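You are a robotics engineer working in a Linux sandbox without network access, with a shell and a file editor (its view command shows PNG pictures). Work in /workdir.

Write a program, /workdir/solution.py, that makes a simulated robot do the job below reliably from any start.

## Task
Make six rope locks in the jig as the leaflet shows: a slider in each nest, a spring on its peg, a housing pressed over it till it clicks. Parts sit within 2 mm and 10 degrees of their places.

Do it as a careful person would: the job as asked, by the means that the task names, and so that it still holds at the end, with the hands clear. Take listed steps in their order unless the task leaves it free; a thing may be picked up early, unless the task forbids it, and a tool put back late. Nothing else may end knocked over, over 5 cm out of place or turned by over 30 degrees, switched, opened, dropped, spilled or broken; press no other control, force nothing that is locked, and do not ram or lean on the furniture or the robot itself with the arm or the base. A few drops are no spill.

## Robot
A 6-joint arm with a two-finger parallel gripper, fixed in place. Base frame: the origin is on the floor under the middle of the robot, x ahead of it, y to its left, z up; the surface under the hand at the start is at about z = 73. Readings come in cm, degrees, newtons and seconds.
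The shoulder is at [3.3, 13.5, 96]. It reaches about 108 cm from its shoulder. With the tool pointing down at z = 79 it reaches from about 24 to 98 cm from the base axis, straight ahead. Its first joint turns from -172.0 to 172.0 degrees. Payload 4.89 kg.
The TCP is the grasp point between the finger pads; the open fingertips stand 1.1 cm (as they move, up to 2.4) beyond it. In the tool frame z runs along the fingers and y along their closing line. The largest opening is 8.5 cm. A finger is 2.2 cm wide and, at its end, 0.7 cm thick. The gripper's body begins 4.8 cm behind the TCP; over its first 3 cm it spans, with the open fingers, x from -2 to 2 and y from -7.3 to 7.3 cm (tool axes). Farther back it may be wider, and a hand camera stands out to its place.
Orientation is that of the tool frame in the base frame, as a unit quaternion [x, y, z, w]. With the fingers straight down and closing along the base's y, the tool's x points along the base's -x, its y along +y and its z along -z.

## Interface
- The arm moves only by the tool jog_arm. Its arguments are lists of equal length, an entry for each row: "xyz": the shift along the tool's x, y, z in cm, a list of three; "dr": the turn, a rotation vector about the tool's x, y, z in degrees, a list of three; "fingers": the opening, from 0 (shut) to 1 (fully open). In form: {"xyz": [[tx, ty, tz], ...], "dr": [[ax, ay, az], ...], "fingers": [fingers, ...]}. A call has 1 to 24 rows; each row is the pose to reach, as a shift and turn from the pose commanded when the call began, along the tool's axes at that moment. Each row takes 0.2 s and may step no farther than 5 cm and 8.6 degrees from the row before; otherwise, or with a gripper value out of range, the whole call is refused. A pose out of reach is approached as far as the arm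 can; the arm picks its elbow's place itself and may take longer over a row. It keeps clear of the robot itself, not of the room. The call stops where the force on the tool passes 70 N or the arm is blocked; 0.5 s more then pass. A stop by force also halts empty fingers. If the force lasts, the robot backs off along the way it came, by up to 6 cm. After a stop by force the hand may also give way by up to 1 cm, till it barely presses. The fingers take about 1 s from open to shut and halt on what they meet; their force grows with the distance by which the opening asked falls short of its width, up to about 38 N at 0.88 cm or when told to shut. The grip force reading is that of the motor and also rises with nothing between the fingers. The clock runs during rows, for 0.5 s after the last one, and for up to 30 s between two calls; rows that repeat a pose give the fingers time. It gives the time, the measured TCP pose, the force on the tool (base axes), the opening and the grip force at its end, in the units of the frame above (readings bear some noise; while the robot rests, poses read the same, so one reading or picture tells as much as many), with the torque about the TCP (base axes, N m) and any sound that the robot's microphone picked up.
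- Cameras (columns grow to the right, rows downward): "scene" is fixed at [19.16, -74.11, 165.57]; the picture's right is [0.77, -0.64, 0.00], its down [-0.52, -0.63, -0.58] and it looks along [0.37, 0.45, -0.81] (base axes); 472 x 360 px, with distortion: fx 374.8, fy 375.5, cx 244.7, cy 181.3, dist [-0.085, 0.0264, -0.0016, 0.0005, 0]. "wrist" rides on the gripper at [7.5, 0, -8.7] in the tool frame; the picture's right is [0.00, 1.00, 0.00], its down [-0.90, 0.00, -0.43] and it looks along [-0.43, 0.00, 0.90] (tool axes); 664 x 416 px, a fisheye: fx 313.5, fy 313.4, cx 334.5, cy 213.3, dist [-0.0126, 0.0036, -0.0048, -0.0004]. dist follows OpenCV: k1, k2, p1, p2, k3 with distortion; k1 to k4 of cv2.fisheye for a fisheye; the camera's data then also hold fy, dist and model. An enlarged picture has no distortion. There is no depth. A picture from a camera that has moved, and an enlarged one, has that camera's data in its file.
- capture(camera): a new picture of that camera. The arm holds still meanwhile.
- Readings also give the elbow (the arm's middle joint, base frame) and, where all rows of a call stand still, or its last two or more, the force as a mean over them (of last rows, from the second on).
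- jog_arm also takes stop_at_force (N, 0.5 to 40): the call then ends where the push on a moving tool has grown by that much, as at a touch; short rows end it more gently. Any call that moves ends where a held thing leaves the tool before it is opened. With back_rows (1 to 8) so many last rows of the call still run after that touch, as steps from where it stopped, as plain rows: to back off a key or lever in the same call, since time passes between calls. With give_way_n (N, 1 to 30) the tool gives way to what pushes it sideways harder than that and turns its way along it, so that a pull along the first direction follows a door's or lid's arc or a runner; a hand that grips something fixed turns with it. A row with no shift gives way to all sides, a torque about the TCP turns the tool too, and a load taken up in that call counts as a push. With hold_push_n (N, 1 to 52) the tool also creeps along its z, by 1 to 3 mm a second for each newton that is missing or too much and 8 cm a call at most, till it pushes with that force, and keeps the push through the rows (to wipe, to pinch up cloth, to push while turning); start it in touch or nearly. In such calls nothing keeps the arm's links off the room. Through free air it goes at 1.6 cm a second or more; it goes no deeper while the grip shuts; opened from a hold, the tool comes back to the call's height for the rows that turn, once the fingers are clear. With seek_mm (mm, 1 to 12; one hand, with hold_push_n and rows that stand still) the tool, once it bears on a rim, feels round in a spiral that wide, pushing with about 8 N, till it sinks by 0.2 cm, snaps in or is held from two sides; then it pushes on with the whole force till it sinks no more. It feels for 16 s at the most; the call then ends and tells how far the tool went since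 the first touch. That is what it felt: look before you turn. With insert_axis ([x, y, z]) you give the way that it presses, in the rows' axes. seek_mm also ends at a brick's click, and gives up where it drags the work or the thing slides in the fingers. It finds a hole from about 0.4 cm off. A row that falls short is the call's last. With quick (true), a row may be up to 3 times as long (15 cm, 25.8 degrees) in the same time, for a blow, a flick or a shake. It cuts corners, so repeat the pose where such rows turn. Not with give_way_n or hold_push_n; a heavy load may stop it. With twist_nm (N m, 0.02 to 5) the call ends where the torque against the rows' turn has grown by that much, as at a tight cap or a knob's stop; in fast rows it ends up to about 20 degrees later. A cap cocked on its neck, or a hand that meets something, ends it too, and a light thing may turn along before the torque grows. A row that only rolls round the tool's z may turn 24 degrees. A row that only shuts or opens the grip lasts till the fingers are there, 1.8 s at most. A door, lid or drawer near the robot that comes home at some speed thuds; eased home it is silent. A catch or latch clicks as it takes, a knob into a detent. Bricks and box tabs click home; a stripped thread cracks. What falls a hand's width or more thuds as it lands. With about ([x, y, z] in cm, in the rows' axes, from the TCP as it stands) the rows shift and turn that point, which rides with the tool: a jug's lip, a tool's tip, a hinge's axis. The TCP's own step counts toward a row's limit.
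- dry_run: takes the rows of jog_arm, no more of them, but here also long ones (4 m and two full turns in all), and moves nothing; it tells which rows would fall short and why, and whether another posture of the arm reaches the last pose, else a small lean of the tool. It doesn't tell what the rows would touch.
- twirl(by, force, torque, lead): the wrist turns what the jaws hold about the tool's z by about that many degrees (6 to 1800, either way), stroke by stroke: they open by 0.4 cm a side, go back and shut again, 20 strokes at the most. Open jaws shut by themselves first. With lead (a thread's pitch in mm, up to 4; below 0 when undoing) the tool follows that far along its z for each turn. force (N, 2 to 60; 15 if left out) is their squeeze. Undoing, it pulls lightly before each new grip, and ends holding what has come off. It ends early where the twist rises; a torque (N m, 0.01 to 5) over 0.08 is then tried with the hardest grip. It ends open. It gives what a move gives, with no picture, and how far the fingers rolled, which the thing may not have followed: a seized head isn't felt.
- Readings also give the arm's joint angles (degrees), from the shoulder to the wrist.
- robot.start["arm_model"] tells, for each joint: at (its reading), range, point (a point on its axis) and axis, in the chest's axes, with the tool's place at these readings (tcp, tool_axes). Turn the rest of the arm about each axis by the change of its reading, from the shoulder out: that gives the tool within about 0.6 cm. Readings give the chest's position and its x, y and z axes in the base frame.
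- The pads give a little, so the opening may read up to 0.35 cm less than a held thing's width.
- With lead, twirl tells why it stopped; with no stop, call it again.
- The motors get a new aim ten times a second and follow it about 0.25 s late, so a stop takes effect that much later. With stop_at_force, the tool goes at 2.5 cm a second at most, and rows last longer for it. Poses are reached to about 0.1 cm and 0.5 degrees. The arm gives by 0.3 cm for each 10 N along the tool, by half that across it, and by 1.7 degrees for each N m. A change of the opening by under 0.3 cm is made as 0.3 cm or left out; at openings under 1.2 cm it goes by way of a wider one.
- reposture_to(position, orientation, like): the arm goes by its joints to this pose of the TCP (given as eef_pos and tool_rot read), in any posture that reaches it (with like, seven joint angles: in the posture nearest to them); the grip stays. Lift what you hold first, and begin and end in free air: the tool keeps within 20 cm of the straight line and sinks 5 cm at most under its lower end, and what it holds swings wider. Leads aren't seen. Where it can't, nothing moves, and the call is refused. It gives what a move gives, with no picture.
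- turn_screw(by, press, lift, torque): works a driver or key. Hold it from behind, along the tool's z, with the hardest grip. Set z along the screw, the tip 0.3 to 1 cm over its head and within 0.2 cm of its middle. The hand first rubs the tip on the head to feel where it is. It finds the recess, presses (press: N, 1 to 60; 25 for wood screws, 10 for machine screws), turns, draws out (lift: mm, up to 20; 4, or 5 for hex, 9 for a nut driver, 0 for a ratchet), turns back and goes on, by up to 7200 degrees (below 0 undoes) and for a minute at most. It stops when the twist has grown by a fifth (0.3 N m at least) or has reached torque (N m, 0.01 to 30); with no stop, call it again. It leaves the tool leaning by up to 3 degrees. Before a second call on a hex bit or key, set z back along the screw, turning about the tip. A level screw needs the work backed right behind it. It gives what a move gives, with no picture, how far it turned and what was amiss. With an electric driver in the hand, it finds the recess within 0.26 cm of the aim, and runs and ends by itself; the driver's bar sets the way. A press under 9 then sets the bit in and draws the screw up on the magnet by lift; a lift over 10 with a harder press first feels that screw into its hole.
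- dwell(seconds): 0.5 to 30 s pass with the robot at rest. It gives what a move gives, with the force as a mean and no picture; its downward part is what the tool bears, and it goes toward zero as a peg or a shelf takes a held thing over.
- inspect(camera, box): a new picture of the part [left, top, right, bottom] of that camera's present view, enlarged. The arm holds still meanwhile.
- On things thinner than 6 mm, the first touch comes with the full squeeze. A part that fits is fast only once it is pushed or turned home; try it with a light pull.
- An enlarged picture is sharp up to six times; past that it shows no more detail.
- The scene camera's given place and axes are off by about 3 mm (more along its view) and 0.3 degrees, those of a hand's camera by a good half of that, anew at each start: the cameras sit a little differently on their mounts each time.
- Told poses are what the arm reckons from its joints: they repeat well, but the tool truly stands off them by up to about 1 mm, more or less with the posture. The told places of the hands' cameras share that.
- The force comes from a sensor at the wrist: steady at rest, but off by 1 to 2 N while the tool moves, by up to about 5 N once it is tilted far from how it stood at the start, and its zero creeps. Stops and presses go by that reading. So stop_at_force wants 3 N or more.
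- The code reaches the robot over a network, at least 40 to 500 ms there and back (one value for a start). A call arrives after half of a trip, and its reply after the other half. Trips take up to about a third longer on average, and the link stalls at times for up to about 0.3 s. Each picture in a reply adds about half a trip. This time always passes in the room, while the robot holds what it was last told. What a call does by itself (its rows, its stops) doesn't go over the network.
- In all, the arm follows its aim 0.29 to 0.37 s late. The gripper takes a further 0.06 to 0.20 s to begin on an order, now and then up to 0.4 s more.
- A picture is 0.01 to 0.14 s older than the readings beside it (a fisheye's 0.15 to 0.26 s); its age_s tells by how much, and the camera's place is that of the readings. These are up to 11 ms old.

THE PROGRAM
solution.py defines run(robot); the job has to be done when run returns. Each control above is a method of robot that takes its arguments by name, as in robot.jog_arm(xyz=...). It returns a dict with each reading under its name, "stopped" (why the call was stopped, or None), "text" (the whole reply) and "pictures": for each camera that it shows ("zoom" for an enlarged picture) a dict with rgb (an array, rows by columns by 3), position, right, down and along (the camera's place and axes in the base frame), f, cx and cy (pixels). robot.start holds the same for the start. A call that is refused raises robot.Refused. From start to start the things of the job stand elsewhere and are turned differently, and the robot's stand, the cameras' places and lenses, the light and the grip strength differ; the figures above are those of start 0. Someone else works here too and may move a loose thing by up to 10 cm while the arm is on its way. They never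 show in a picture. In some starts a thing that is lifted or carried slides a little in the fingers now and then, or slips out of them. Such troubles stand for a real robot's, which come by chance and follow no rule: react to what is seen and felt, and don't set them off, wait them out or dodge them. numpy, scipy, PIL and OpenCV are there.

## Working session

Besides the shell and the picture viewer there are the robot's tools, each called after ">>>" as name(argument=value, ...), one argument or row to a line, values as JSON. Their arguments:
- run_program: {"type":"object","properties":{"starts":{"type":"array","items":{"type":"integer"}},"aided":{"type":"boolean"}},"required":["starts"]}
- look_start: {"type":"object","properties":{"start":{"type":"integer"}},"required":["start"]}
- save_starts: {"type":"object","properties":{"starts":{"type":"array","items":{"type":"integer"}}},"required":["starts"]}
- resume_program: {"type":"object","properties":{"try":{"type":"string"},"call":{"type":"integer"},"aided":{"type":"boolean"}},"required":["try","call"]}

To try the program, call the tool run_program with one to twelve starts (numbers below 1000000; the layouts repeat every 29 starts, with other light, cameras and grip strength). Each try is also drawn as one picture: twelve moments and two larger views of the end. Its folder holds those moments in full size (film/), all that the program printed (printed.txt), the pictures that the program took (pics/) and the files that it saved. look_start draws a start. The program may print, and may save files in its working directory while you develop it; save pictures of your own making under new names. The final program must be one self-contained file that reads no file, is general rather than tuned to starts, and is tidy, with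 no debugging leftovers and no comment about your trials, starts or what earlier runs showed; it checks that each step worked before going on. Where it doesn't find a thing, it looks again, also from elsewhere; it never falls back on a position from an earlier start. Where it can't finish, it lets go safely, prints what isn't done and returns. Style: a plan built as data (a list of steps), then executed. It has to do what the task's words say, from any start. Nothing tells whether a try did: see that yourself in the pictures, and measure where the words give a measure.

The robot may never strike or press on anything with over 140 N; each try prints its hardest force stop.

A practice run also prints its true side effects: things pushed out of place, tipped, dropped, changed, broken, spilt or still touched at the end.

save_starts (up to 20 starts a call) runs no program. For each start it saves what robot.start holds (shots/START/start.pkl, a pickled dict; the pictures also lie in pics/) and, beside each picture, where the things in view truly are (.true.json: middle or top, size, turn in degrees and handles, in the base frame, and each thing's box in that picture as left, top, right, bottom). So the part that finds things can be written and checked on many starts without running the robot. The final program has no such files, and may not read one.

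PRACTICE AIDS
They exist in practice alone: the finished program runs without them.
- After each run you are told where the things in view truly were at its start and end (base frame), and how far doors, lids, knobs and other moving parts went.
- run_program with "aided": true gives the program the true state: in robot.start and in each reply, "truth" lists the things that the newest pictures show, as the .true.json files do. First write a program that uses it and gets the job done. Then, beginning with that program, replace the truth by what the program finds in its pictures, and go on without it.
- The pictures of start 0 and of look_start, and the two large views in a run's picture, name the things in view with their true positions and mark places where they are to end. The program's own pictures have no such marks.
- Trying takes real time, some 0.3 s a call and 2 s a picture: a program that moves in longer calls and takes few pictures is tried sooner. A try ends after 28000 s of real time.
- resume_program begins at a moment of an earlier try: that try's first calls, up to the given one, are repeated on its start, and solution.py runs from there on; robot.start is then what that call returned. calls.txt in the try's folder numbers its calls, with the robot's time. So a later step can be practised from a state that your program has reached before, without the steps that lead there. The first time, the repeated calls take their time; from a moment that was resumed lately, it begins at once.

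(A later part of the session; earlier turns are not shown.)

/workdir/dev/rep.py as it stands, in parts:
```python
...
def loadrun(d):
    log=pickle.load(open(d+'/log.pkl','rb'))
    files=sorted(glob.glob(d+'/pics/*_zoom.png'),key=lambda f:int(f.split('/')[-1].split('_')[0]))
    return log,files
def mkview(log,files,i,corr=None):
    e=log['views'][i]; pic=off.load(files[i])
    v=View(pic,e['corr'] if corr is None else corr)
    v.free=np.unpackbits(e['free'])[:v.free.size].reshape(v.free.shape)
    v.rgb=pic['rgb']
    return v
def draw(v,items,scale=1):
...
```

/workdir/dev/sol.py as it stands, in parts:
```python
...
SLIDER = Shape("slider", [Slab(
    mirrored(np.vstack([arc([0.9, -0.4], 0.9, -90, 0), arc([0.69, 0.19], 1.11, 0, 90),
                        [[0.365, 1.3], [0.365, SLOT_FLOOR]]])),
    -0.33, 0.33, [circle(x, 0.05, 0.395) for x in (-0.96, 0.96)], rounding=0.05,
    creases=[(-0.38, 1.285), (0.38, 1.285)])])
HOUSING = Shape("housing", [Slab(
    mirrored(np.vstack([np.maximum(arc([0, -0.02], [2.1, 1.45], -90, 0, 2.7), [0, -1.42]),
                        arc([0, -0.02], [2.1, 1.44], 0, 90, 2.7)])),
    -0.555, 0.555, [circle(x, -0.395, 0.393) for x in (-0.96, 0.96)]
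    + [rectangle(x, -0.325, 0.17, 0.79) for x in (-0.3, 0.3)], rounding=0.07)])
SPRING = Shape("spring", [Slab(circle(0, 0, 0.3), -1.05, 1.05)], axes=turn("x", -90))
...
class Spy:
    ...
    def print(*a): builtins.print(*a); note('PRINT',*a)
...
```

```bash
cd /workdir; grep -n -E "step fit housing|housing|press|PRINT" runs/018_start0/notes.txt | sed -n 1,140p | cut -c1-150
```

```text
6:  48s c34 v15 fixture housing rack 0.67
25: 146s c68 v22 PRINT fit slider 3: the move ended early: stopped in row 8: the held thing left the tool; the commanded pose is now the measured one
43: 234s c120 v32 PRINT fit slider 5: the fingers did not close on the slider
45: 253s c129 v35 PRINT fit slider 5: the slider is not as it was seen before
102: 524s c282 v64 step fit housing 1
103: 527s c284 v65 refit housing 0.97 1.00 0.12
104: 532s c287 v65 grip housing 4.18 4.20 [0.05 -0.03 0.02]
105: 543s c291 v65 set housing -0.04
106: 549s c295 v66 refit housing 0.98 1.00 0.05
107: 552s c298 v66 grip housing 1.12 1.11 [0.01 0.04 0.02]
108: 560s c302 v67 seat housing 0.93 0.94 [0.03 0.00 0.01]
109: 567s c305 v67 ins housing 0.00 0.00 0.13 [0.00 -0.02] [-1.40 0.80 5.10]
110: 574s c309 v67 press 19.60 -0.02 True
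111: 580s c313 v68 verify housing 0.95 1.00 [-0.15 0.32 0.01] 0.36
112: 580s c313 v68 PRINT fit housing 1: the housing does not sit right
113: 591s c320 v71 refit housing 0.97 1.00 0.04
114: 595s c323 v71 grip housing 4.18 4.20 [0.01 0.04 -0.06]
115: 600s c325 v71 PRINT fit housing 1: the move ended early: stopped in row 9: the held thing left the tool; the commanded pose is now the measured o
116: 613s c333 v74 refit housing 0.93 1.00 0.05
117: 618s c336 v74 grip housing 4.18 4.20 [-0.01 0.04 0.03]
118: 632s c341 v74 set housing -0.04
119: 637s c345 v75 refit housing 0.98 1.00 0.08
120: 640s c348 v75 grip housing 1.12 1.11 [0.01 0.01 0.01]
121: 649s c352 v76 seat housing 0.38 0.94 [-0.00 -0.00 -0.05]
122: 654s c355 v76 ins housing 0.00 0.00 2.83 [0.03 -0.03] [-0.80 0.00 1.60]
123: 657s c358 v76 ins housing 0.00 0.00 2.79 [-0.06 0.05] [-1.10 -0.40 1.40]
124: 661s c361 v76 ins housing 0.00 0.07 2.83 [-0.01 0.04] [-1.60 -0.40 1.50]
125: 665s c364 v76 ins housing 0.00 -0.07 2.79 [0.07 -0.07] [-1.30 0.10 1.40]
126: 669s c367 v76 ins housing 0.25 0.00 2.81 [0.19 -0.05] [-0.90 0.30 1.30]
127: 673s c370 v76 ins housing -0.25 0.00 2.80 [-0.26 0.05] [-1.10 -0.20 1.30]
128: 677s c373 v76 ins housing 0.25 0.07 2.82 [0.23 0.04] [-1.40 0.10 1.50]
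129: 681s c376 v76 ins housing -0.25 -0.07 2.78 [-0.19 -0.07] [-1.50 -0.10 1.30]
130: 684s c379 v76 ins housing 0.25 -0.07 2.78 [0.27 -0.11] [-1.60 -0.10 1.00]
131: 689s c382 v76 ins housing -0.25 0.07 2.79 [-0.25 0.06] [-1.30 -0.50 1.40]
132: 692s c385 v76 ins housing 0.00 0.14 2.83 [-0.02 0.20] [-0.90 0.00 1.40]
133: 696s c388 v76 ins housing 0.00 -0.14 2.80 [0.04 -0.17] [-1.50 -0.10 1.30]
134: 700s c391 v76 ins housing 0.50 0.00 2.78 [0.46 0.00] [-1.40 0.10 1.30]
135: 704s c394 v76 ins housing -0.50 0.00 2.79 [-0.45 -0.03] [-1.20 -0.40 1.30]
136: 705s c395 v76 PRINT fit housing 1: the housing does not go on
137: 713s c399 v76 set housing -0.04
138: 717s c403 v77 refit housing 0.94 1.00 0.06
139: 721s c406 v77 grip housing 1.12 1.11 [0.01 0.02 -0.00]
140: 726s c409 v78 seat housing 0.38 0.94 [0.01 0.00 -0.01]
141: 731s c412 v78 ins housing 0.00 0.00 2.83 [0.01 0.01] [-1.00 -0.40 1.50]
142: 735s c415 v78 ins housing 0.00 0.00 2.81 [0.03 -0.03] [-1.00 -0.30 1.20]
143: 739s c418 v78 ins housing 0.00 0.07 2.84 [0.04 0.04] [-1.30 -0.30 1.30]
144: 743s c421 v78 ins housing 0.00 -0.07 2.80 [-0.06 -0.04] [-1.30 -0.20 1.40]
145: 746s c424 v78 ins housing 0.25 0.00 2.82 [0.26 -0.01] [-0.70 -0.20 1.50]
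146: 750s c427 v78 ins housing -0.25 0.00 2.81 [-0.26 -0.04] [-1.10 -0.40 0.90]
147: 754s c430 v78 ins housing 0.25 0.07 2.79 [0.25 0.05] [-0.90 -0.50 1.70]
148: 758s c433 v78 ins housing -0.25 -0.07 2.83 [-0.22 -0.02] [-1.80 -0.40 1.10]
149: 761s c436 v78 ins housing 0.25 -0.07 2.85 [0.21 -0.07] [-1.20 0.20 1.20]
150: 765s c439 v78 ins housing -0.25 0.07 2.83 [-0.28 0.03] [-1.00 -0.80 1.10]
151: 768s c442 v78 ins housing 0.00 0.14 2.79 [0.04 0.12] [-0.80 -0.50 1.50]
152: 772s c445 v78 ins housing 0.00 -0.14 2.82 [0.01 -0.13] [-1.10 -0.30 1.10]
153: 776s c448 v78 ins housing 0.50 0.00 2.81 [0.51 -0.01] [-0.80 0.30 1.50]
154: 780s c451 v78 ins housing -0.50 0.00 2.79 [-0.52 0.00] [-1.50 -0.30 1.50]
155: 781s c452 v78 PRINT fit housing 1: the housing does not go on
156: 789s c456 v78 set housing -0.02
157: 793s c460 v79 refit housing 0.93 1.00 0.02
158: 796s c463 v79 grip housing 1.12 1.11 [0.02 -0.02 -0.01]
159: 802s c466 v80 seat housing 0.34 0.94 [0.01 0.00 -0.01]
160: 807s c469 v80 ins housing 0.00 0.00 2.82 [0.02 -0.03] [-0.90 -0.30 1.70]
161: 810s c472 v80 ins housing 0.00 0.00 2.80 [-0.01 -0.02] [-1.10 -0.40 1.10]
162: 814s c475 v80 ins housing 0.00 0.07 2.82 [-0.03 0.09] [-0.90 -0.50 1.10]
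163: 818s c478 v80 ins housing 0.00 -0.07 2.85 [0.04 -0.09] [-1.30 -0.10 1.70]
164: 822s c481 v80 ins housing 0.25 0.00 2.80 [0.21 -0.03] [-1.10 -0.30 1.10]
165: 825s c484 v80 ins housing -0.25 0.00 2.82 [-0.26 0.02] [-1.00 0.10 1.50]
166: 829s c487 v80 ins housing 0.25 0.07 2.81 [0.27 0.09] [-1.30 -0.10 1.00]
167: 833s c490 v80 ins housing -0.25 -0.07 2.85 [-0.21 -0.09] [-0.90 -0.10 1.60]
168: 837s c493 v80 ins housing 0.25 -0.07 2.82 [0.22 -0.06] [-0.90 -0.60 1.30]
169: 840s c496 v80 ins housing -0.25 0.07 2.84 [-0.27 0.10] [-1.00 -0.70 0.90]
170: 844s c499 v80 ins housing 0.00 0.14 2.82 [0.07 0.09] [-1.10 -0.20 1.30]
171: 848s c502 v80 ins housing 0.00 -0.14 2.81 [-0.05 -0.10] [-1.20 -0.30 0.70]
172: 852s c505 v80 ins housing 0.50 0.00 2.80 [0.52 -0.05] [-1.10 -0.10 0.60]
173: 856s c508 v80 ins housing -0.50 0.00 2.82 [-0.54 -0.00] [-0.90 -0.20 0.80]
174: 857s c509 v80 PRINT fit housing 1: the housing does not go on
175: 865s c513 v80 set housing -0.01
176: 868s c517 v81 refit housing 0.94 1.00 0.02
177: 872s c520 v81 grip housing 1.12 1.11 [-0.01 0.05 -0.02]
178: 877s c523 v82 seat housing 0.40 0.94 [0.02 -0.00 -0.04]
179: 882s c526 v82 ins housing 0.00 0.00 2.84 [-0.02 -0.05] [-1.30 -0.30 1.10]
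180: 886s c529 v82 ins housing 0.00 0.00 2.82 [-0.03 -0.07] [-1.10 -0.30 0.80]
181: 889s c532 v82 ins housing 0.00 0.07 2.83 [0.08 0.14] [-1.20 -0.50 0.80]
182: 893s c535 v82 ins housing 0.00 -0.07 2.82 [-0.07 -0.07] [-1.10 -0.30 0.20]
183: 897s c538 v82 ins housing 0.25 0.00 2.85 [0.26 0.05] [-1.20 -0.10 1.10]
184: 901s c541 v82 ins housing -0.25 0.00 2.82 [-0.19 -0.06] [-1.30 -0.10 0.60]
185: 904s c544 v82 ins housing 0.25 0.07 2.81 [0.22 0.05] [-1.40 -0.10 1.30]
186: 908s c547 v82 ins housing -0.25 -0.07 2.82 [-0.22 -0.09] [-1.60 -0.60 1.40]
187: 912s c550 v82 ins housing 0.25 -0.07 2.79 [0.20 -0.08] [-1.20 -0.30 1.00]
188: 915s c553 v82 ins housing -0.25 0.07 2.81 [-0.22 0.10] [-1.00 -0.70 1.40]
189: 919s c556 v82 ins housing 0.00 0.14 2.82 [-0.02 0.12] [-1.10 -0.20 1.50]
190: 923s c559 v82 ins housing 0.00 -0.14 2.86 [0.05 -0.11] [-1.50 -0.40 1.30]
191: 927s c562 v82 ins housing 0.50 0.00 2.84 [0.45 -0.05] [-0.90 -0.30 0.70]
192: 931s c565 v82 ins housing -0.50 0.00 2.81 [-0.47 0.02] [-0.80 -0.90 0.50]
193: 932s c566 v82 PRINT fit housing 1: the housing does not go on
194: 940s c570 v82 set housing -0.02
195: 944s c574 v83 refit housing 0.93 1.00 0.06
196: 947s c577 v83 grip housing 1.12 1.11 [-0.03 0.01 -0.01]
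197: 952s c580 v84 seat housing 0.39 0.94 [-0.00 0.00 0.02]
198: 957s c583 v84 ins housing 0.00 0.00 2.82 [-0.02 -0.05] [-0.70 -0.60 1.00]
199: 961s c586 v84 ins housing 0.00 0.00 2.82 [-0.03 0.06] [-0.90 -0.40 0.80]
200: 965s c589 v84 ins housing 0.00 0.07 2.82 [0.05 0.09] [-0.60 -0.50 0.90]
201: 969s c592 v84 ins housing 0.00 -0.07 2.84 [0.01 -0.10] [-0.60 -0.40 1.10]
202: 972s c595 v84 ins housing 0.25 0.00 2.81 [0.19 -0.01] [-1.00 -0.60 0.80]
203: 976s c598 v84 ins housing -0.25 0.00 2.81 [-0.19 0.04] [-1.00 -0.40 0.60]
204: 980s c601 v84 ins housing 0.25 0.07 2.84 [0.17 0.07] [-1.20 -0.20 0.90]
205: 983s c604 v84 ins housing -0.25 -0.07 2.85 [-0.19 -0.13] [-1.20 -0.70 1.00]
206: 987s c607 v84 ins housing 0.25 -0.07 2.78 [0.18 -0.07] [-1.00 -0.10 0.50]
207: 991s c610 v84 ins housing -0.25 0.07 2.76 [-0.18 0.08] [-0.80 -0.20 1.40]
208: 994s c613 v84 ins housing 0.00 0.14 2.82 [0.00 0.09] [-1.60 -0.30 0.70]
209: 998s c616 v84 ins housing 0.00 -0.14 2.77 [-0.05 -0.05] [-1.20 -0.40 1.00]
210:1002s c619 v84 ins housing 0.50 0.00 2.80 [0.56 -0.04] [-1.00 -0.50 1.00]
211:1006s c622 v84 ins housing -0.50 0.00 2.78 [-0.52 -0.07] [-1.10 -0.30 1.10]
212:1007s c623 v84 PRINT fit housing 1: the housing does not go on
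213:1007s c623 v84 step fit housing 2
214:1016s c627 v84 set housing -0.03
215:1019s c631 v85 refit housing 0.92 1.00 0.06
216:1023s c634 v85 grip housing 1.12 1.11 [0.01 -0.05 0.03]
217:1029s c637 v86 seat housing 0.90 0.94 [0.04 0.00 0.00]
218:1038s c640 v86 ins housing 0.00 0.00 0.41 [-0.02 -0.03] [-0.30 -0.30 1.60]
219:1046s c643 v86 ins housing 0.00 0.00 0.42 [0.01 0.00] [-0.90 0.00 1.50]
220:1054s c646 v86 ins housing 0.00 0.07 0.41 [0.06 0.04] [-0.80 -0.20 1.30]
221:1060s c649 v86 ins housing 0.00 -0.07 1.87 [-0.04 -0.07] [-1.40 -0.40 1.10]
222:1068s c652 v86 ins housing 0.25 0.00 0.43 [0.16 0.01] [-0.90 2.70 1.20]
223:1076s c655 v86 ins housing -0.25 0.00 0.41 [-0.13 -0.04] [-1.00 -1.10 1.60]
224:1084s c658 v86 ins housing 0.25 0.07 0.39 [0.12 0.03] [-1.00 0.60 1.50]
225:1088s c660 v86 press 25.80 0.25 True
226:1094s c664 v87 verify housing 0.96 1.00 [-0.05 0.29 0.05] 1.09
227:1094s c664 v87 step fit housing 3
228:1100s c667 v88 refit housing 0.98 1.00 0.07
229:1104s c670 v88 grip housing 4.18 4.20 [0.04 -0.09 -0.04]
230:1120s c675 v88 set housing -0.03
231:1126s c679 v89 refit housing 0.98 1.00 0.07
232:1130s c682 v89 grip housing 1.12 1.11 [0.03 0.01 -0.00]
233:1139s c686 v90 seat housing 0.95 0.94 [0.07 0.00 0.03]
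234:1147s c689 v90 ins housing 0.00 0.00 0.13 [0.01 -0.01] [-1.00 -0.30 1.70]
235:1151s c691 v90 press 13.60 -0.00 True
236:1156s c695 v91 verify housing 0.95 1.00 [-0.08 0.30 0.01] 0.59
237:1156s c695 v91 step fit housing 4
```

```bash
cd /workdir; sed -n 237,300p runs/018_start0/notes.txt | cut -c1-150; echo; grep -E "verify (spring|slider)|ins (spring|slider)" runs/018_start0/notes.txt | cut -c1-120; cat dev/rep.py
```

```text
1156s c695 v91 step fit housing 4
1159s c697 v92 refit housing 0.92 1.00 0.02
1164s c700 v92 grip housing 4.18 4.20 [-0.03 0.01 0.01]
1176s c704 v92 set housing 0.00
1181s c708 v93 refit housing 0.96 1.00 0.05
1184s c711 v93 grip housing 4.18 4.20 [0.01 0.02 0.03]
1198s c715 v93 set housing 0.06
1203s c719 v94 refit housing 0.98 1.00 0.07
1207s c722 v94 grip housing 1.12 1.11 [-0.00 -0.02 0.04]
1213s c725 v95 seat housing 0.93 0.94 [0.06 0.00 -0.00]
1222s c728 v95 ins housing 0.00 0.00 0.16 [0.01 -0.04] [-1.00 -0.50 1.60]
1230s c732 v95 press 27.20 -0.00 True
1235s c736 v96 verify housing 0.95 1.00 [-0.08 0.32 -0.01] 0.48
1235s c736 v96 step fit housing 5
1239s c738 v97 refit housing 0.95 1.00 0.03
1244s c741 v97 grip housing 4.18 4.20 [0.03 -0.05 -0.02]
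1256s c745 v97 set housing 0.00
1262s c749 v98 refit housing 0.92 1.00 0.12
1266s c752 v98 grip housing 4.18 4.20 [-0.02 0.01 -0.01]
1279s c756 v98 set housing 0.01
1285s c760 v99 refit housing 0.96 1.00 0.10
1288s c763 v99 grip housing 1.12 1.11 [0.04 0.01 -0.03]
1295s c766 v100 seat housing 0.95 0.94 [0.05 0.00 -0.00]
1302s c769 v100 ins housing 0.00 0.00 0.16 [0.03 0.00] [-0.90 0.10 0.60]
1308s c772 v100 press 21.50 -0.02 True
1313s c776 v101 verify housing 0.96 1.00 [-0.14 0.31 -0.02] 0.65
1313s c776 v101 step fit housing 6
1318s c778 v102 refit housing 0.83 1.00 0.06
1323s c781 v102 grip housing 4.18 4.20 [0.02 -0.03 0.01]
1336s c785 v102 set housing 0.00
1342s c789 v103 refit housing 0.91 1.00 0.19
1347s c792 v103 grip housing 4.18 4.20 [-0.01 -0.08 -0.03]
1359s c796 v103 set housing -0.41
1366s c800 v104 refit housing 0.94 1.00 0.18
1369s c803 v104 grip housing 1.12 1.11 [-0.01 0.04 0.04]
1376s c806 v105 seat housing 0.94 0.94 [0.04 0.00 0.04]
1384s c809 v105 ins housing 0.00 0.00 0.17 [0.01 0.03] [-0.90 0.20 0.30]
1390s c812 v105 press 22.00 -0.02 True
1395s c816 v106 verify housing 0.96 1.00 [-0.13 0.29 0.00] 0.72
1395s c816 v106 step take the hand away
1403s c822 v108 PRINT Not done: fit housing 1

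 113s c45 v17 ins slider 0.00 0.00 -0.02 [0.04 -0.02] [-0.40 0.50 3.20]
 116s c48 v18 verify slider 0.95 1.00 [0.01 0.05 -0.01] 0.50
 136s c59 v20 ins slider 0.00 0.00 -0.01 [0.03 -0.01] [-0.70 0.20 3.30]
 139s c62 v21 verify slider 0.96 0.95 [-0.02 0.08 -0.01] 0.28
 178s c85 v26 ins slider 0.00 0.00 -0.01 [0.03 -0.02] [-1.00 0.50 3.10]
 182s c88 v27 verify slider 0.96 0.95 [-0.07 0.06 -0.05] 0.28
 201s c99 v29 ins slider 0.00 0.00 0.00 [0.03 0.00] [-0.60 0.60 3.10]
 204s c102 v30 verify slider 0.94 0.95 [-0.03 0.08 0.01] 0.39
 310s c158 v40 ins slider 0.00 0.00 -0.01 [0.04 -0.03] [-0.50 0.50 2.70]
 314s c161 v41 verify slider 0.94 0.95 [-0.09 0.07 -0.01] 0.26
 379s c195 v45 ins slider 0.00 0.00 -0.01 [0.02 0.01] [-0.90 0.60 3.60]
 382s c198 v46 verify slider 0.94 0.95 [-0.06 0.07 -0.00] 0.32
 403s c209 v48 ins spring 0.00 0.00 -0.03 [-0.02 -0.04] [-1.10 -0.10 3.10]
 406s c212 v49 verify spring 0.49
 425s c223 v51 ins spring 0.00 0.00 -0.01 [0.04 0.00] [-0.20 0.20 2.10]
 429s c226 v52 verify spring 0.53
 449s c237 v54 ins spring 0.00 0.00 -0.01 [-0.00 0.05] [-0.50 0.30 1.40]
 452s c240 v55 verify spring 0.51
 473s c251 v57 ins spring 0.00 0.00 -0.03 [0.01 0.00] [-0.80 0.30 3.50]
 476s c254 v58 verify spring 0.47
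 496s c265 v60 ins spring 0.00 0.00 -0.04 [-0.02 -0.04] [-0.90 0.30 2.30]
 499s c268 v61 verify spring 0.51
 520s c279 v63 ins spring 0.00 0.00 -0.03 [0.03 0.03] [-1.00 0.20 1.70]
 524s c282 v64 verify spring 0.51
import sys,glob,pickle,numpy as np,cv2
sys.path.insert(0,'/workdir/dev')
from sol import *
import off
def loadrun(d):
    log=pickle.load(open(d+'/log.pkl','rb'))
    files=sorted(glob.glob(d+'/pics/*_zoom.png'),key=lambda f:int(f.split('/')[-1].split('_')[0]))
    return log,files
def mkview(log,files,i,corr=None):
    e=log['views'][i]; pic=off.load(files[i])
    v=View(pic,e['corr'] if corr is None else corr)
    v.free=np.unpackbits(e['free'])[:v.free.size].reshape(v.free.shape)
    v.rgb=pic['rgb']
    return v
def draw(v,items,scale=1):
    im=np.ascontiguousarray(v.rgb[:,:,::-1]); im=cv2.resize(im,None,fx=scale,fy=scale,interpolation=cv2.INTER_CUBIC)
    for it in items:
        shape,pose=it[:2]; col=it[2] if len(it)>2 else (0,0,255)
        p,_=v.outline(shape,pose)
        for x,y in (v.project(p)+0.5)*scale-0.5:
            if 0<=x<im.shape[1]-1 and 0<=y<im.shape[0]-1: im[int(round(y)),int(round(x))]=col
        if len(it)>3:
            x,y=v.project(pose[:3,3])*scale; cv2.putText(im,it[3],(int(x)+10,int(y)-10),0,0.45,col,1)
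    return im
def survey(s,run='017'):
    """calibrated views of a data run"""
    log,files=loadrun(f'/workdir/runs/{run}_start{s}')
    fn=f'/workdir/dev/cal{run}_{s}.pkl'
    import os
    if not os.path.exists(fn):
        jig=log['notes']['jig']; jig=shift(*jig[:3,3])@turn('z',heading(jig[:3,0]))
        pickle.dump(calibrate([mkview(log,files,i,np.eye(4)) for i in range(1,6)],jig),open(fn,'wb'))
    jig,corr=pickle.load(open(fn,'rb'))
    return log,jig,[mkview(log,files,i,corr) for i in range(len(files))]
```

```bash
cd /workdir; cat > dev/v1.py <<'E'
from rep import *
log,files=loadrun('/workdir/runs/018_start0')
ims=[]
for i in (68,91,49,18,86,76):
    v=mkview(log,files,i); e=log['views'][i]
    jig,fx,parts=e['state']
    items=[]
    for n,p,s,nest in parts:
        if nest is not None and np.linalg.norm(p[:2,3]-e['point'][:2])<1: items.append(({'slider':SLIDER,'spring':SPRING,'housing':HOUSING}[n],p))
    im=draw(v,items[-1:],1); print(i,im.shape,jig[2,3],[ (it[0].name,it[1][:3,3].round(2)) for it in items])
    ims.append(cv2.resize(im,(520,520)))
cv2.imwrite('/workdir/dev/o.png',np.vstack([np.hstack(ims[:3]),np.hstack(ims[3:])]))
for c,t in log['truth'][-3:]:
    print(c,[ (x['name'],x.get('middle') or x.get('top')) for x in t if 'hous' in x['name'] or 'slid' in x['name']][:12])
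print(log['truth'][-1][1][0])
E
cd dev && python v1.py
```

```text
68 (664, 664, 3) 72.96972656525708 [('slider', array([ 60.85, -35.42,  75.27])), ('spring', array([ 60.83, -35.43,  76.43])), ('housing', array([ 60.84, -35.45,  76.23]))]
91 (664, 664, 3) 72.96972656525708 [('slider', array([ 60.86, -22.54,  75.27])), ('spring', array([ 60.83, -22.59,  76.43])), ('housing', array([ 60.82, -22.61,  76.23]))]
49 (664, 664, 3) 72.96972656525708 [('slider', array([ 60.85, -35.42,  75.27])), ('spring', array([ 60.83, -35.43,  76.43]))]
18 (664, 664, 3) 72.96972656525708 [('slider', array([ 60.81, -35.43,  75.27]))]
86 (664, 664, 3) 72.96972656525708 [('slider', array([ 60.84, -28.99,  75.27])), ('spring', array([ 60.81, -29.01,  76.43]))]
76 (664, 664, 3) 72.96972656525708 [('slider', array([ 60.85, -35.42,  75.27])), ('spring', array([ 60.83, -35.43,  76.43]))]
820 [('rope lock slider', None), ('rope lock slider', None), ('rope lock slider', None), ('rope lock slider', None), ('rope lock slider', None), ('rope lock slider', None), ('rope lock housing', None), ('rope lock housing', None), ('rope lock housing', None), ('rope lock housing', None), ('rope lock housing', None), ('rope lock housing', None)]
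821 [('rope lock slider', None), ('rope lock slider', None), ('rope lock slider', None), ('rope lock slider', None), ('rope lock slider', None), ('rope lock slider', None), ('rope lock housing', None), ('rope lock housing', None), ('rope lock housing', None), ('rope lock housing', None)]
822 [('rope lock slider', None), ('rope lock slider', None), ('rope lock slider', None), ('rope lock slider', None), ('rope lock slider', None), ('rope lock slider', None), ('rope lock housing', None), ('rope lock housing', None), ('rope lock housing', None), ('rope lock housing', None)]
{'name': 'rope lock slider', 'centre': [55.2, -28.9, 75.3], 'size': [3.6, 0.7, 2.6], 'yaw': 90.0, 'tilt': 0, 'foot_top_z': [74.0, 76.6]}
```

View /workdir/dev/o.png

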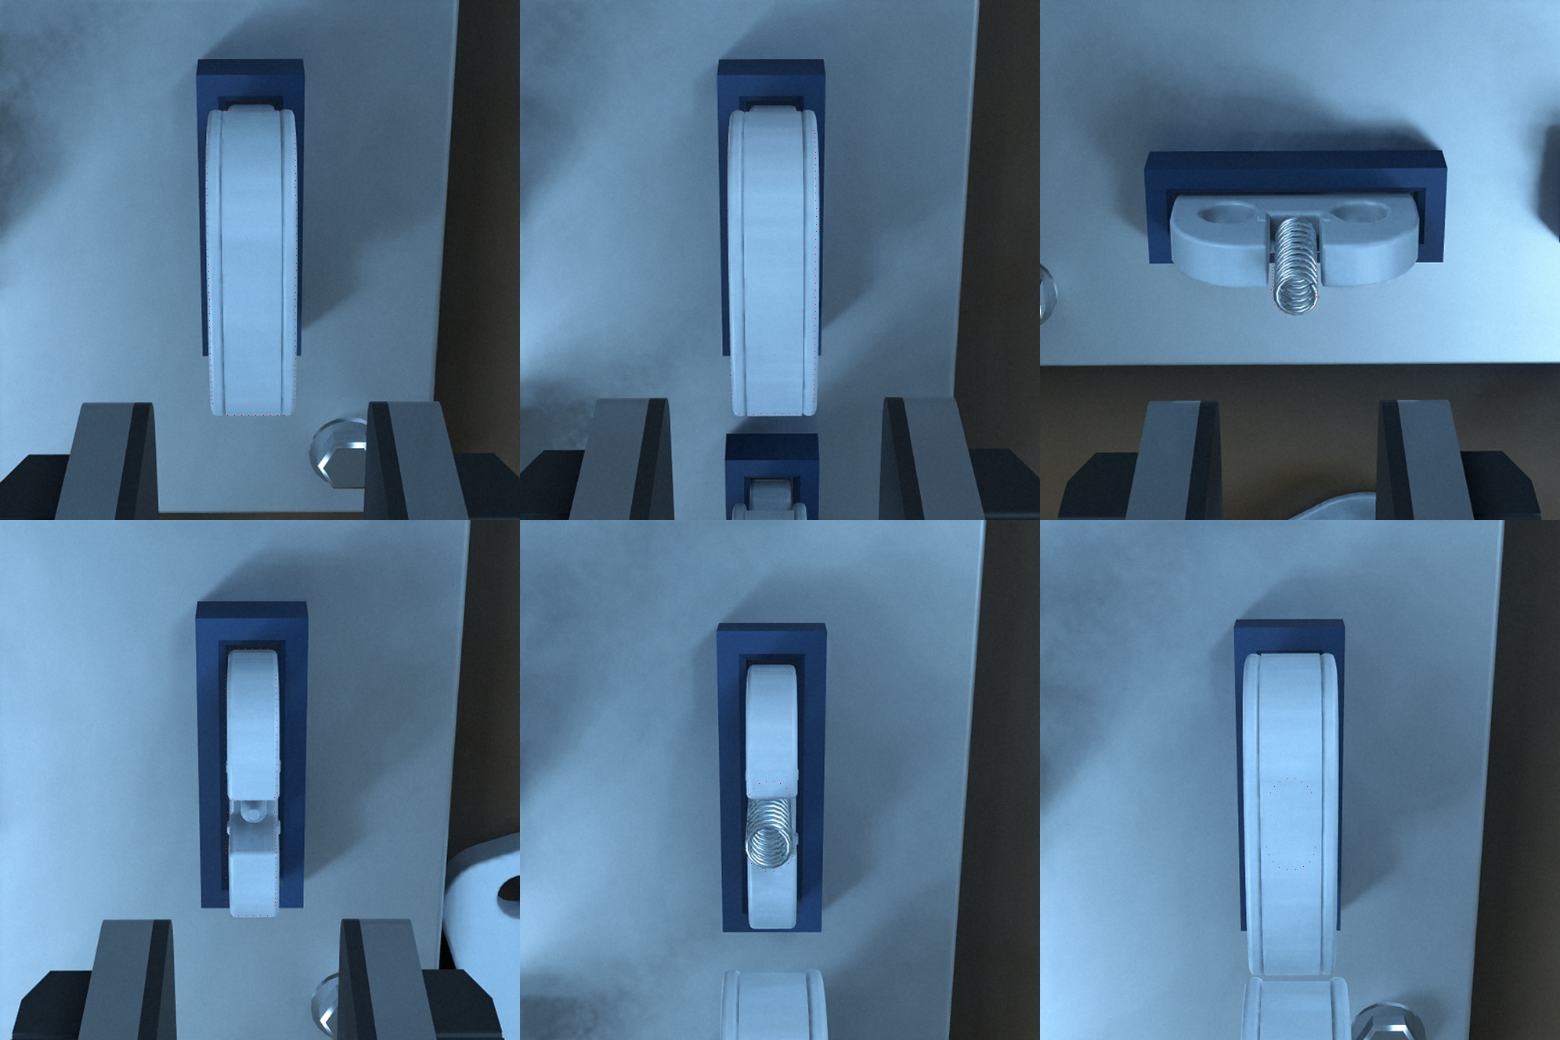

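```bash
cd /workdir; sed -n 20,62p runs/018_start0/notes.txt | cut -c1-170; cat > dev/v2.py <<'E'
from rep import *
log,files=loadrun('/workdir/runs/018_start0')
for c,t in log['truth']:
    if 100<=c<=135:
        print(c,[ (x['centre'],x['yaw'],x['tilt']) for x in t if 'slid' in x['name'] and x['centre'][2]!=75.3])
E
cd dev; python v2.py; sed -n 108,122p ../runs/018_start0/calls.txt | cut -c1-200
```

```text
 136s c59 v20 ins slider 0.00 0.00 -0.01 [0.03 -0.01] [-0.70 0.20 3.30]
 139s c62 v21 verify slider 0.96 0.95 [-0.02 0.08 -0.01] 0.28
 139s c62 v21 step fit slider 3
 141s c64 v22 refit slider 0.87 1.00 0.02
 144s c67 v22 grip slider 0.65 0.66 [0.02 0.03 0.00]
 146s c68 v22 PRINT fit slider 3: the move ended early: stopped in row 8: the held thing left the tool; the commanded pose is now the measured one
 157s c75 v25 refit slider 0.93 1.00 0.03
 160s c78 v25 grip slider 0.65 0.66 [0.02 0.01 -0.01]
 171s c82 v26 seat slider 1.00 1.00 [0.01 0.01 -0.00]
 178s c85 v26 ins slider 0.00 0.00 -0.01 [0.03 -0.02] [-1.00 0.50 3.10]
 182s c88 v27 verify slider 0.96 0.95 [-0.07 0.06 -0.05] 0.28
 182s c88 v27 step fit slider 4
 184s c90 v28 refit slider 0.96 1.00 0.05
 188s c93 v28 grip slider 0.65 0.66 [0.02 0.02 0.02]
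 194s c96 v29 seat slider 1.00 1.00 [-0.01 -0.01 -0.00]
 201s c99 v29 ins slider 0.00 0.00 0.00 [0.03 0.00] [-0.60 0.60 3.10]
 204s c102 v30 verify slider 0.94 0.95 [-0.03 0.08 0.01] 0.39
 204s c102 v30 step fit slider 5
 208s c104 v31 refit slider 0.93 1.00 0.04
 212s c107 v31 grip slider 3.67 3.60 [-0.04 -0.00 -0.04]
 224s c112 v31 set slider 0.03
 229s c116 v32 refit slider 0.92 1.00 0.05
 233s c119 v32 grip slider 0.00 3.60 [0.00 -0.01 -0.02]
 234s c120 v32 PRINT fit slider 5: the fingers did not close on the slider
 253s c129 v35 refit slider 0.03 1.00 0.62
 253s c129 v35 PRINT fit slider 5: the slider is not as it was seen before
 269s c137 v38 refit slider 0.93 1.00 0.05
 273s c140 v38 grip slider 3.56 3.60 [0.00 -0.05 -0.05]
 285s c145 v38 set slider -0.00
 291s c149 v39 refit slider 0.94 1.00 0.06
 294s c152 v39 grip slider 0.68 0.66 [-0.02 0.04 -0.01]
 303s c155 v40 seat slider 1.00 1.00 [-0.00 -0.02 -0.00]
 310s c158 v40 ins slider 0.00 0.00 -0.01 [0.04 -0.03] [-0.50 0.50 2.70]
 314s c161 v41 verify slider 0.94 0.95 [-0.09 0.07 -0.01] 0.26
 314s c161 v41 step fit slider 6
 317s c163 v42 refit slider 0.92 1.00 0.02
 322s c166 v42 grip slider 2.59 2.60 [0.05 -0.03 0.01]
 333s c170 v42 set slider 0.00
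 339s c174 v43 refit slider 0.93 1.00 0.05
 343s c177 v43 grip slider 3.56 3.60 [0.00 0.01 -0.02]
 354s c182 v43 set slider 0.04
 360s c186 v44 refit slider 0.93 1.00 0.03
 364s c189 v44 grip slider 0.68 0.66 [0.01 0.06 -0.02]
100 [([65.4, -39.1, 73.3], -71.0, 90), ([58.4, -14.9, 73.3], -112.0, 90), ([58.0, -51.5, 73.9], -90.0, 0)]
101 [([65.4, -39.1, 73.3], -71.0, 90), ([58.4, -14.9, 73.3], -112.0, 90), ([58.0, -51.5, 73.9], -90.0, 0)]
102 [([65.4, -39.1, 73.3], -71.0, 90), ([58.4, -14.9, 73.3], -112.0, 90), ([58.0, -51.5, 73.9], -90.0, 0)]
103 [([65.4, -39.1, 73.3], -71.0, 90), ([58.4, -14.9, 73.3], -112.0, 90), ([58.0, -51.5, 73.9], -90.0, 0)]
104 [([65.4, -39.1, 73.3], -71.0, 90), ([58.4, -14.9, 73.3], -112.0, 90), ([58.0, -51.5, 73.9], -90.0, 0)]
105 [([65.4, -39.1, 73.3], -71.0, 90), ([58.4, -14.9, 73.3], -112.0, 90), ([58.0, -51.5, 73.9], -90.0, 0)]
106 [([65.4, -39.1, 73.3], -71.0, 90), ([58.4, -14.9, 73.3], -112.0, 90), ([58.0, -51.5, 73.9], -90.0, 0)]
107 [([65.4, -39.0, 73.3], -71.0, 90), ([58.4, -14.9, 73.3], -112.0, 90), ([58.0, -51.5, 73.9], -90.0, 0)]
108 [([65.4, -39.1, 76.3], -71.0, 90), ([58.4, -14.9, 73.3], -112.0, 90), ([58.0, -51.5, 73.9], -90.0, 0)]
109 [([50.9, -35.9, 80.7], 33.0, 90), ([58.4, -14.9, 73.3], -112.0, 90), ([58.0, -51.5, 73.9], -90.0, 0)]
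110 [([39.0, -29.1, 76.3], 132.0, 90), ([58.4, -14.9, 73.3], -112.0, 90), ([58.0, -51.5, 73.9], -90.0, 0)]
111 [([39.0, -29.1, 74.0], 132.0, 90), ([58.4, -14.9, 73.3], -112.0, 90), ([58.0, -51.5, 73.9], -90.0, 0)]
112 [([39.0, -29.1, 73.3], 132.0, 90), ([58.4, -14.9, 73.3], -112.0, 90), ([58.0, -51.5, 73.9], -90.0, 0)]
113 [([39.0, -29.1, 73.3], 132.0, 90), ([58.4, -14.9, 73.3], -112.0, 90), ([58.0, -51.5, 73.9], -90.0, 0)]
114 [([39.0, -29.1, 73.3], 132.0, 90), ([58.4, -14.9, 73.3], -112.0, 90), ([58.0, -51.5, 73.9], -90.0, 0)]
115 [([39.0, -29.1, 73.3], 132.0, 90), ([58.4, -14.9, 73.3], -112.0, 90), ([58.0, -51.5, 73.9], -90.0, 0)]
116 [([39.0, -29.1, 73.3], 132.0, 90), ([58.4, -14.9, 73.3], -112.0, 90), ([58.0, -51.5, 73.9], -90.0, 0)]
117 [([39.0, -29.1, 73.3], 132.0, 90), ([58.4, -14.9, 73.3], -112.0, 90), ([58.0, -51.5, 73.9], -90.0, 0)]
118 [([39.0, -29.1, 73.3], 132.0, 90), ([58.4, -14.9, 73.3], -112.0, 90), ([58.0, -51.5, 73.9], -90.0, 0)]
119 [([39.7, -27.8, 73.3], 128.0, 90), ([58.4, -14.9, 73.3], -112.0, 90), ([58.0, -51.5, 73.9], -90.0, 0)]
120 [([39.7, -27.8, 73.3], 128.0, 90), ([58.4, -14.9, 73.3], -112.0, 90), ([58.0, -51.5, 73.9], -90.0, 0)]
121 [([39.7, -27.8, 73.3], 128.0, 90), ([58.4, -14.9, 73.3], -112.0, 90), ([58.0, -51.5, 73.9], -90.0, 0)]
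122 [([39.7, -27.8, 73.3], 128.0, 90), ([58.4, -14.9, 73.3], -112.0, 90), ([58.0, -51.5, 73.9], -90.0, 0)]
123 [([39.7, -27.8, 73.3], 128.0, 90), ([58.4, -14.9, 73.3], -112.0, 90), ([58.0, -51.5, 73.9], -90.0, 0)]
124 [([39.7, -27.8, 73.3], 128.0, 90), ([58.4, -14.9, 73.3], -112.0, 90), ([58.0, -51.5, 73.9], -90.0, 0)]
125 [([39.7, -27.8, 73.3], 128.0, 90), ([58.4, -14.9, 73.3], -112.0, 90), ([58.0, -51.5, 73.9], -90.0, 0)]
126 [([39.7, -27.8, 73.3], 128.0, 90), ([58.4, -14.9, 73.3], -112.0, 90), ([58.0, -51.5, 73.9], -90.0, 0)]
127 [([39.7, -27.8, 73.3], 128.0, 90), ([58.4, -14.9, 73.3], -112.0, 90), ([58.0, -51.5, 73.9], -90.0, 0)]
128 [([40.0, -37.4, 73.3], 130.0, 90), ([58.4, -14.9, 73.3], -112.0, 90), ([58.0, -51.5, 73.9], -90.0, 0)]
129 [([40.0, -37.5, 73.3], 130.0, 90), ([58.4, -14.9, 73.3], -112.0, 90), ([58.0, -51.5, 73.9], -90.0, 0)]
130 [([40.0, -37.5, 73.3], 130.0, 90), ([58.4, -14.9, 73.3], -112.0, 90), ([58.0, -51.5, 73.9], -90.0, 0)]
131 [([40.0, -37.5, 73.3], 130.0, 90), ([58.4, -14.9, 73.3], -112.0, 90)]
132 [([40.0, -37.5, 73.3], 130.0, 90), ([58.4, -14.9, 73.3], -112.0, 90)]
133 [([40.0, -37.5, 73.3], 130.0, 90), ([58.4, -14.9, 73.3], -112.0, 90), ([58.0, -51.5, 73.9], -90.0, 0)]
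134 [([40.0, -37.5, 73.3], 130.0, 90), ([58.4, -14.9, 73.3], -112.0, 90), ([58.0, -51.5, 73.9], -90.0, 0)]
135 [([40.0, -37.5, 73.3], 130.0, 90), ([58.4, -14.9, 73.3], -112.0, 90), ([58.0, -51.5, 73.9], -90.0, 0)]
108 253.5 s jog_arm
109 258.8 s jog_arm
110 263.8 s jog_arm
111 265.8 s jog_arm
112 267.8 s jog_arm
113 269.2 s jog_arm
114 272.4 s jog_arm
115 275.4 s jog_arm
116 275.5 s inspect
117 279.0 s jog_arm
118 280.8 s jog_arm
119 282.8 s jog_arm
120 284.4 s jog_arm
121 286.9 s jog_arm
122 291.3 s jog_arm
```

```bash
cd /workdir; cat > dev/v2.py <<'E'
from rep import *
log,files=loadrun('/workdir/runs/018_start0')
for c,t in log['truth']:
    if 633<=c<=641 or 66<=c<=70 or 323<=c<=327 or 790<=c<=800:
        print(c,[ (x['name'][10:13],x['centre'],x['yaw'],x['tilt']) for x in t if (('hous' in x['name'] and c>300) or ('slid' in x['name'] and c<100)) and 'rope' in x['name'] and x['centre'][2] not in (76.3,75.3,73.6,73.3)])
for i in (85,86):
    e=log['views'][i]; print(e['call'],e['tool'][:3,3], e['load'] and (e['tool']@e['load'][1])[:3,3])
E
cd dev; python v2.py; ls ../runs/018_start0; head -c 1500 ../runs/018_start0/printed.txt
```

```text
66 [('sli', [67.9, -48.6, 74.3], -104.0, 0), ('sli', [59.8, -45.4, 75.5], 61.0, 0)]
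67 [('sli', [67.9, -48.6, 74.3], -104.0, 0), ('sli', [59.8, -45.4, 75.5], 61.0, 0)]
68 [('sli', [67.9, -48.6, 74.3], -104.0, 0), ('sli', [59.8, -45.4, 75.5], 61.0, 0)]
69 [('sli', [67.9, -48.6, 74.3], -104.0, 0), ('sli', [59.8, -45.4, 75.5], 61.0, 0)]
70 [('sli', [67.9, -48.6, 74.3], -104.0, 0), ('sli', [59.8, -45.4, 75.5], 61.0, 0)]
323 [('hou', [58.5, -9.7, 74.8], 71.0, 90)]
324 [('hou', [58.5, -9.7, 74.8], 71.0, 90), ('hou', [40.5, -17.8, 76.6], -11.0, 90)]
325 [('hou', [58.5, -9.7, 74.8], 71.0, 90)]
326 [('hou', [58.5, -9.7, 74.8], 71.0, 90)]
327 [('hou', [58.5, -9.7, 74.8], 71.0, 90)]
633 [('hou', [58.5, -9.7, 74.8], 71.0, 90), ('hou', [43.0, -29.0, 74.4], 120.0, 0)]
634 [('hou', [58.5, -9.7, 74.8], 71.0, 90), ('hou', [43.0, -29.0, 74.4], 120.0, 0)]
635 [('hou', [58.5, -9.7, 74.8], 71.0, 90), ('hou', [43.0, -29.0, 77.4], 120.0, 0)]
636 [('hou', [58.5, -9.7, 74.8], 71.0, 90), ('hou', [60.8, -32.0, 79.8], 90.0, 1)]
637 [('hou', [58.5, -9.7, 74.8], 71.0, 90), ('hou', [60.8, -32.0, 79.8], 90.0, 1)]
638 [('hou', [58.5, -9.7, 74.8], 71.0, 90), ('hou', [60.9, -29.0, 79.7], 90.0, 1)]
639 [('hou', [58.5, -9.7, 74.8], 71.0, 90), ('hou', [60.9, -29.0, 79.1], 90.0, 1)]
640 [('hou', [58.5, -9.7, 74.8], 71.0, 90), ('hou', [60.9, -29.0, 76.4], 90.0, 0)]
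641 [('hou', [58.5, -9.7, 74.8], 71.0, 90), ('hou', [60.8, -29.0, 79.0], 90.0, 0)]
790 []
791 []
792 []
793 [('hou', [43.0, -28.9, 76.5], 0.0, 90)]
794 [('hou', [43.0, -28.9, 78.0], 0.0, 2)]
795 [('hou', [43.0, -28.9, 75.7], 0.0, 2)]
796 [('hou', [43.0, -28.9, 74.6], 0.0, 2)]
797 [('hou', [43.1, -28.9, 74.4], 0.0, 0)]
798 [('hou', [43.1, -28.9, 74.4], 0.0, 0)]
799 [('hou', [43.1, -28.9, 74.4], 0.0, 0)]
800 [('hou', [43.1, -28.9, 74.4], 0.0, 0)]
631 [ 43.01 -29.02  81.95] None
637 [ 60.85 -31.97  82.54] [ 60.83921322 -31.98512481  79.98906036]
calls.txt
film
film.png
log.pkl
notes.txt
pics
printed.txt
solution.py
fit slider 3: the move ended early: stopped in row 8: the held thing left the tool; the commanded pose is now the measured one
fit slider 5: the fingers did not close on the slider
fit slider 5: the slider is not as it was seen before
fit housing 1: the housing does not sit right
fit housing 1: the move ended early: stopped in row 9: the held thing left the tool; the commanded pose is now the measured one
fit housing 1: the housing does not go on
fit housing 1: the housing does not go on
fit housing 1: the housing does not go on
fit housing 1: the housing does not go on
fit housing 1: the housing does not go on
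Not done: fit housing 1
```

```bash
cd /workdir; cat > dev/v2.py <<'E'
from rep import *
log,files=loadrun('/workdir/runs/018_start0')
for c,t in log['truth']:
    if 776<=c<=800:
        print(c,[ (x['name'][10:13],x['centre'],x['yaw'],x['tilt']) for x in t if (('hous' in x['name'] and c>300)) and 'rope' in x['name'] and x['centre'][2] not in (76.3,)])
for i in (102,103,104):
    e=log['views'][i]; print(e['call'],e['tool'][:3,3],e['tool'][:3,2], [(p[1][:3,3].round(2),p[1][:3,1].round(2)) for p in e['state'][2] if p[3] is None])
v=mkview(log,files,103); cv2.imwrite('o.png',draw(v,[(HOUSING,p[1]) for p in log['views'][103]['state'][2] if p[3] is None]))
E
cd dev; python v2.py
```

```text
776 [('hou', [58.5, -9.7, 74.8], 71.0, 90)]
777 [('hou', [58.5, -9.7, 74.8], 71.0, 90)]
778 [('hou', [58.5, -9.7, 74.8], 71.0, 90)]
779 [('hou', [58.5, -9.7, 74.8], 71.0, 90)]
780 [('hou', [58.5, -9.7, 74.8], 71.0, 90)]
781 [('hou', [58.5, -9.7, 74.8], 71.0, 90)]
782 [('hou', [58.4, -9.7, 77.8], 71.0, 90)]
783 [('hou', [43.0, -28.9, 76.6], -1.0, 90)]
784 [('hou', [43.0, -28.9, 74.3], 0.0, 90)]
785 [('hou', [43.0, -28.9, 73.6], 0.0, 90)]
786 [('hou', [43.0, -28.9, 73.6], 0.0, 90)]
787 [('hou', [43.0, -28.9, 73.6], 0.0, 90)]
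788 [('hou', [43.0, -28.9, 73.6], 0.0, 90)]
789 [('hou', [43.0, -28.9, 73.6], 0.0, 90)]
790 [('hou', [43.0, -28.9, 73.6], 0.0, 90)]
791 [('hou', [43.0, -28.9, 73.6], 0.0, 90)]
792 [('hou', [43.0, -28.9, 73.6], 0.0, 90)]
793 [('hou', [43.0, -28.9, 76.5], 0.0, 90)]
794 [('hou', [43.0, -28.9, 78.0], 0.0, 2)]
795 [('hou', [43.0, -28.9, 75.7], 0.0, 2)]
796 [('hou', [43.0, -28.9, 74.6], 0.0, 2)]
797 [('hou', [43.1, -28.9, 74.4], 0.0, 0)]
798 [('hou', [43.1, -28.9, 74.4], 0.0, 0)]
799 [('hou', [43.1, -28.9, 74.4], 0.0, 0)]
800 [('hou', [43.1, -28.9, 74.4], 0.0, 0)]
778 [56.24 -8.93 81.47] [ 0.40057004 -0.13665936 -0.90601758] [(array([58.5 , -9.7 , 74.72]), array([ 0.95, -0.33,  0.  ]))]
789 [ 43.06 -34.62  78.23] [ 5.95505730e-04  8.22539292e-01 -5.68707972e-01] [(array([ 43.02, -29.05,  73.52]), array([ 0., -1., -0.]))]
800 [ 42.96 -29.05  81.98] [ 0.       -0.002    -0.999998] [(array([ 43.02, -29.05,  74.39]), array([-0., -0.,  1.]))]
```

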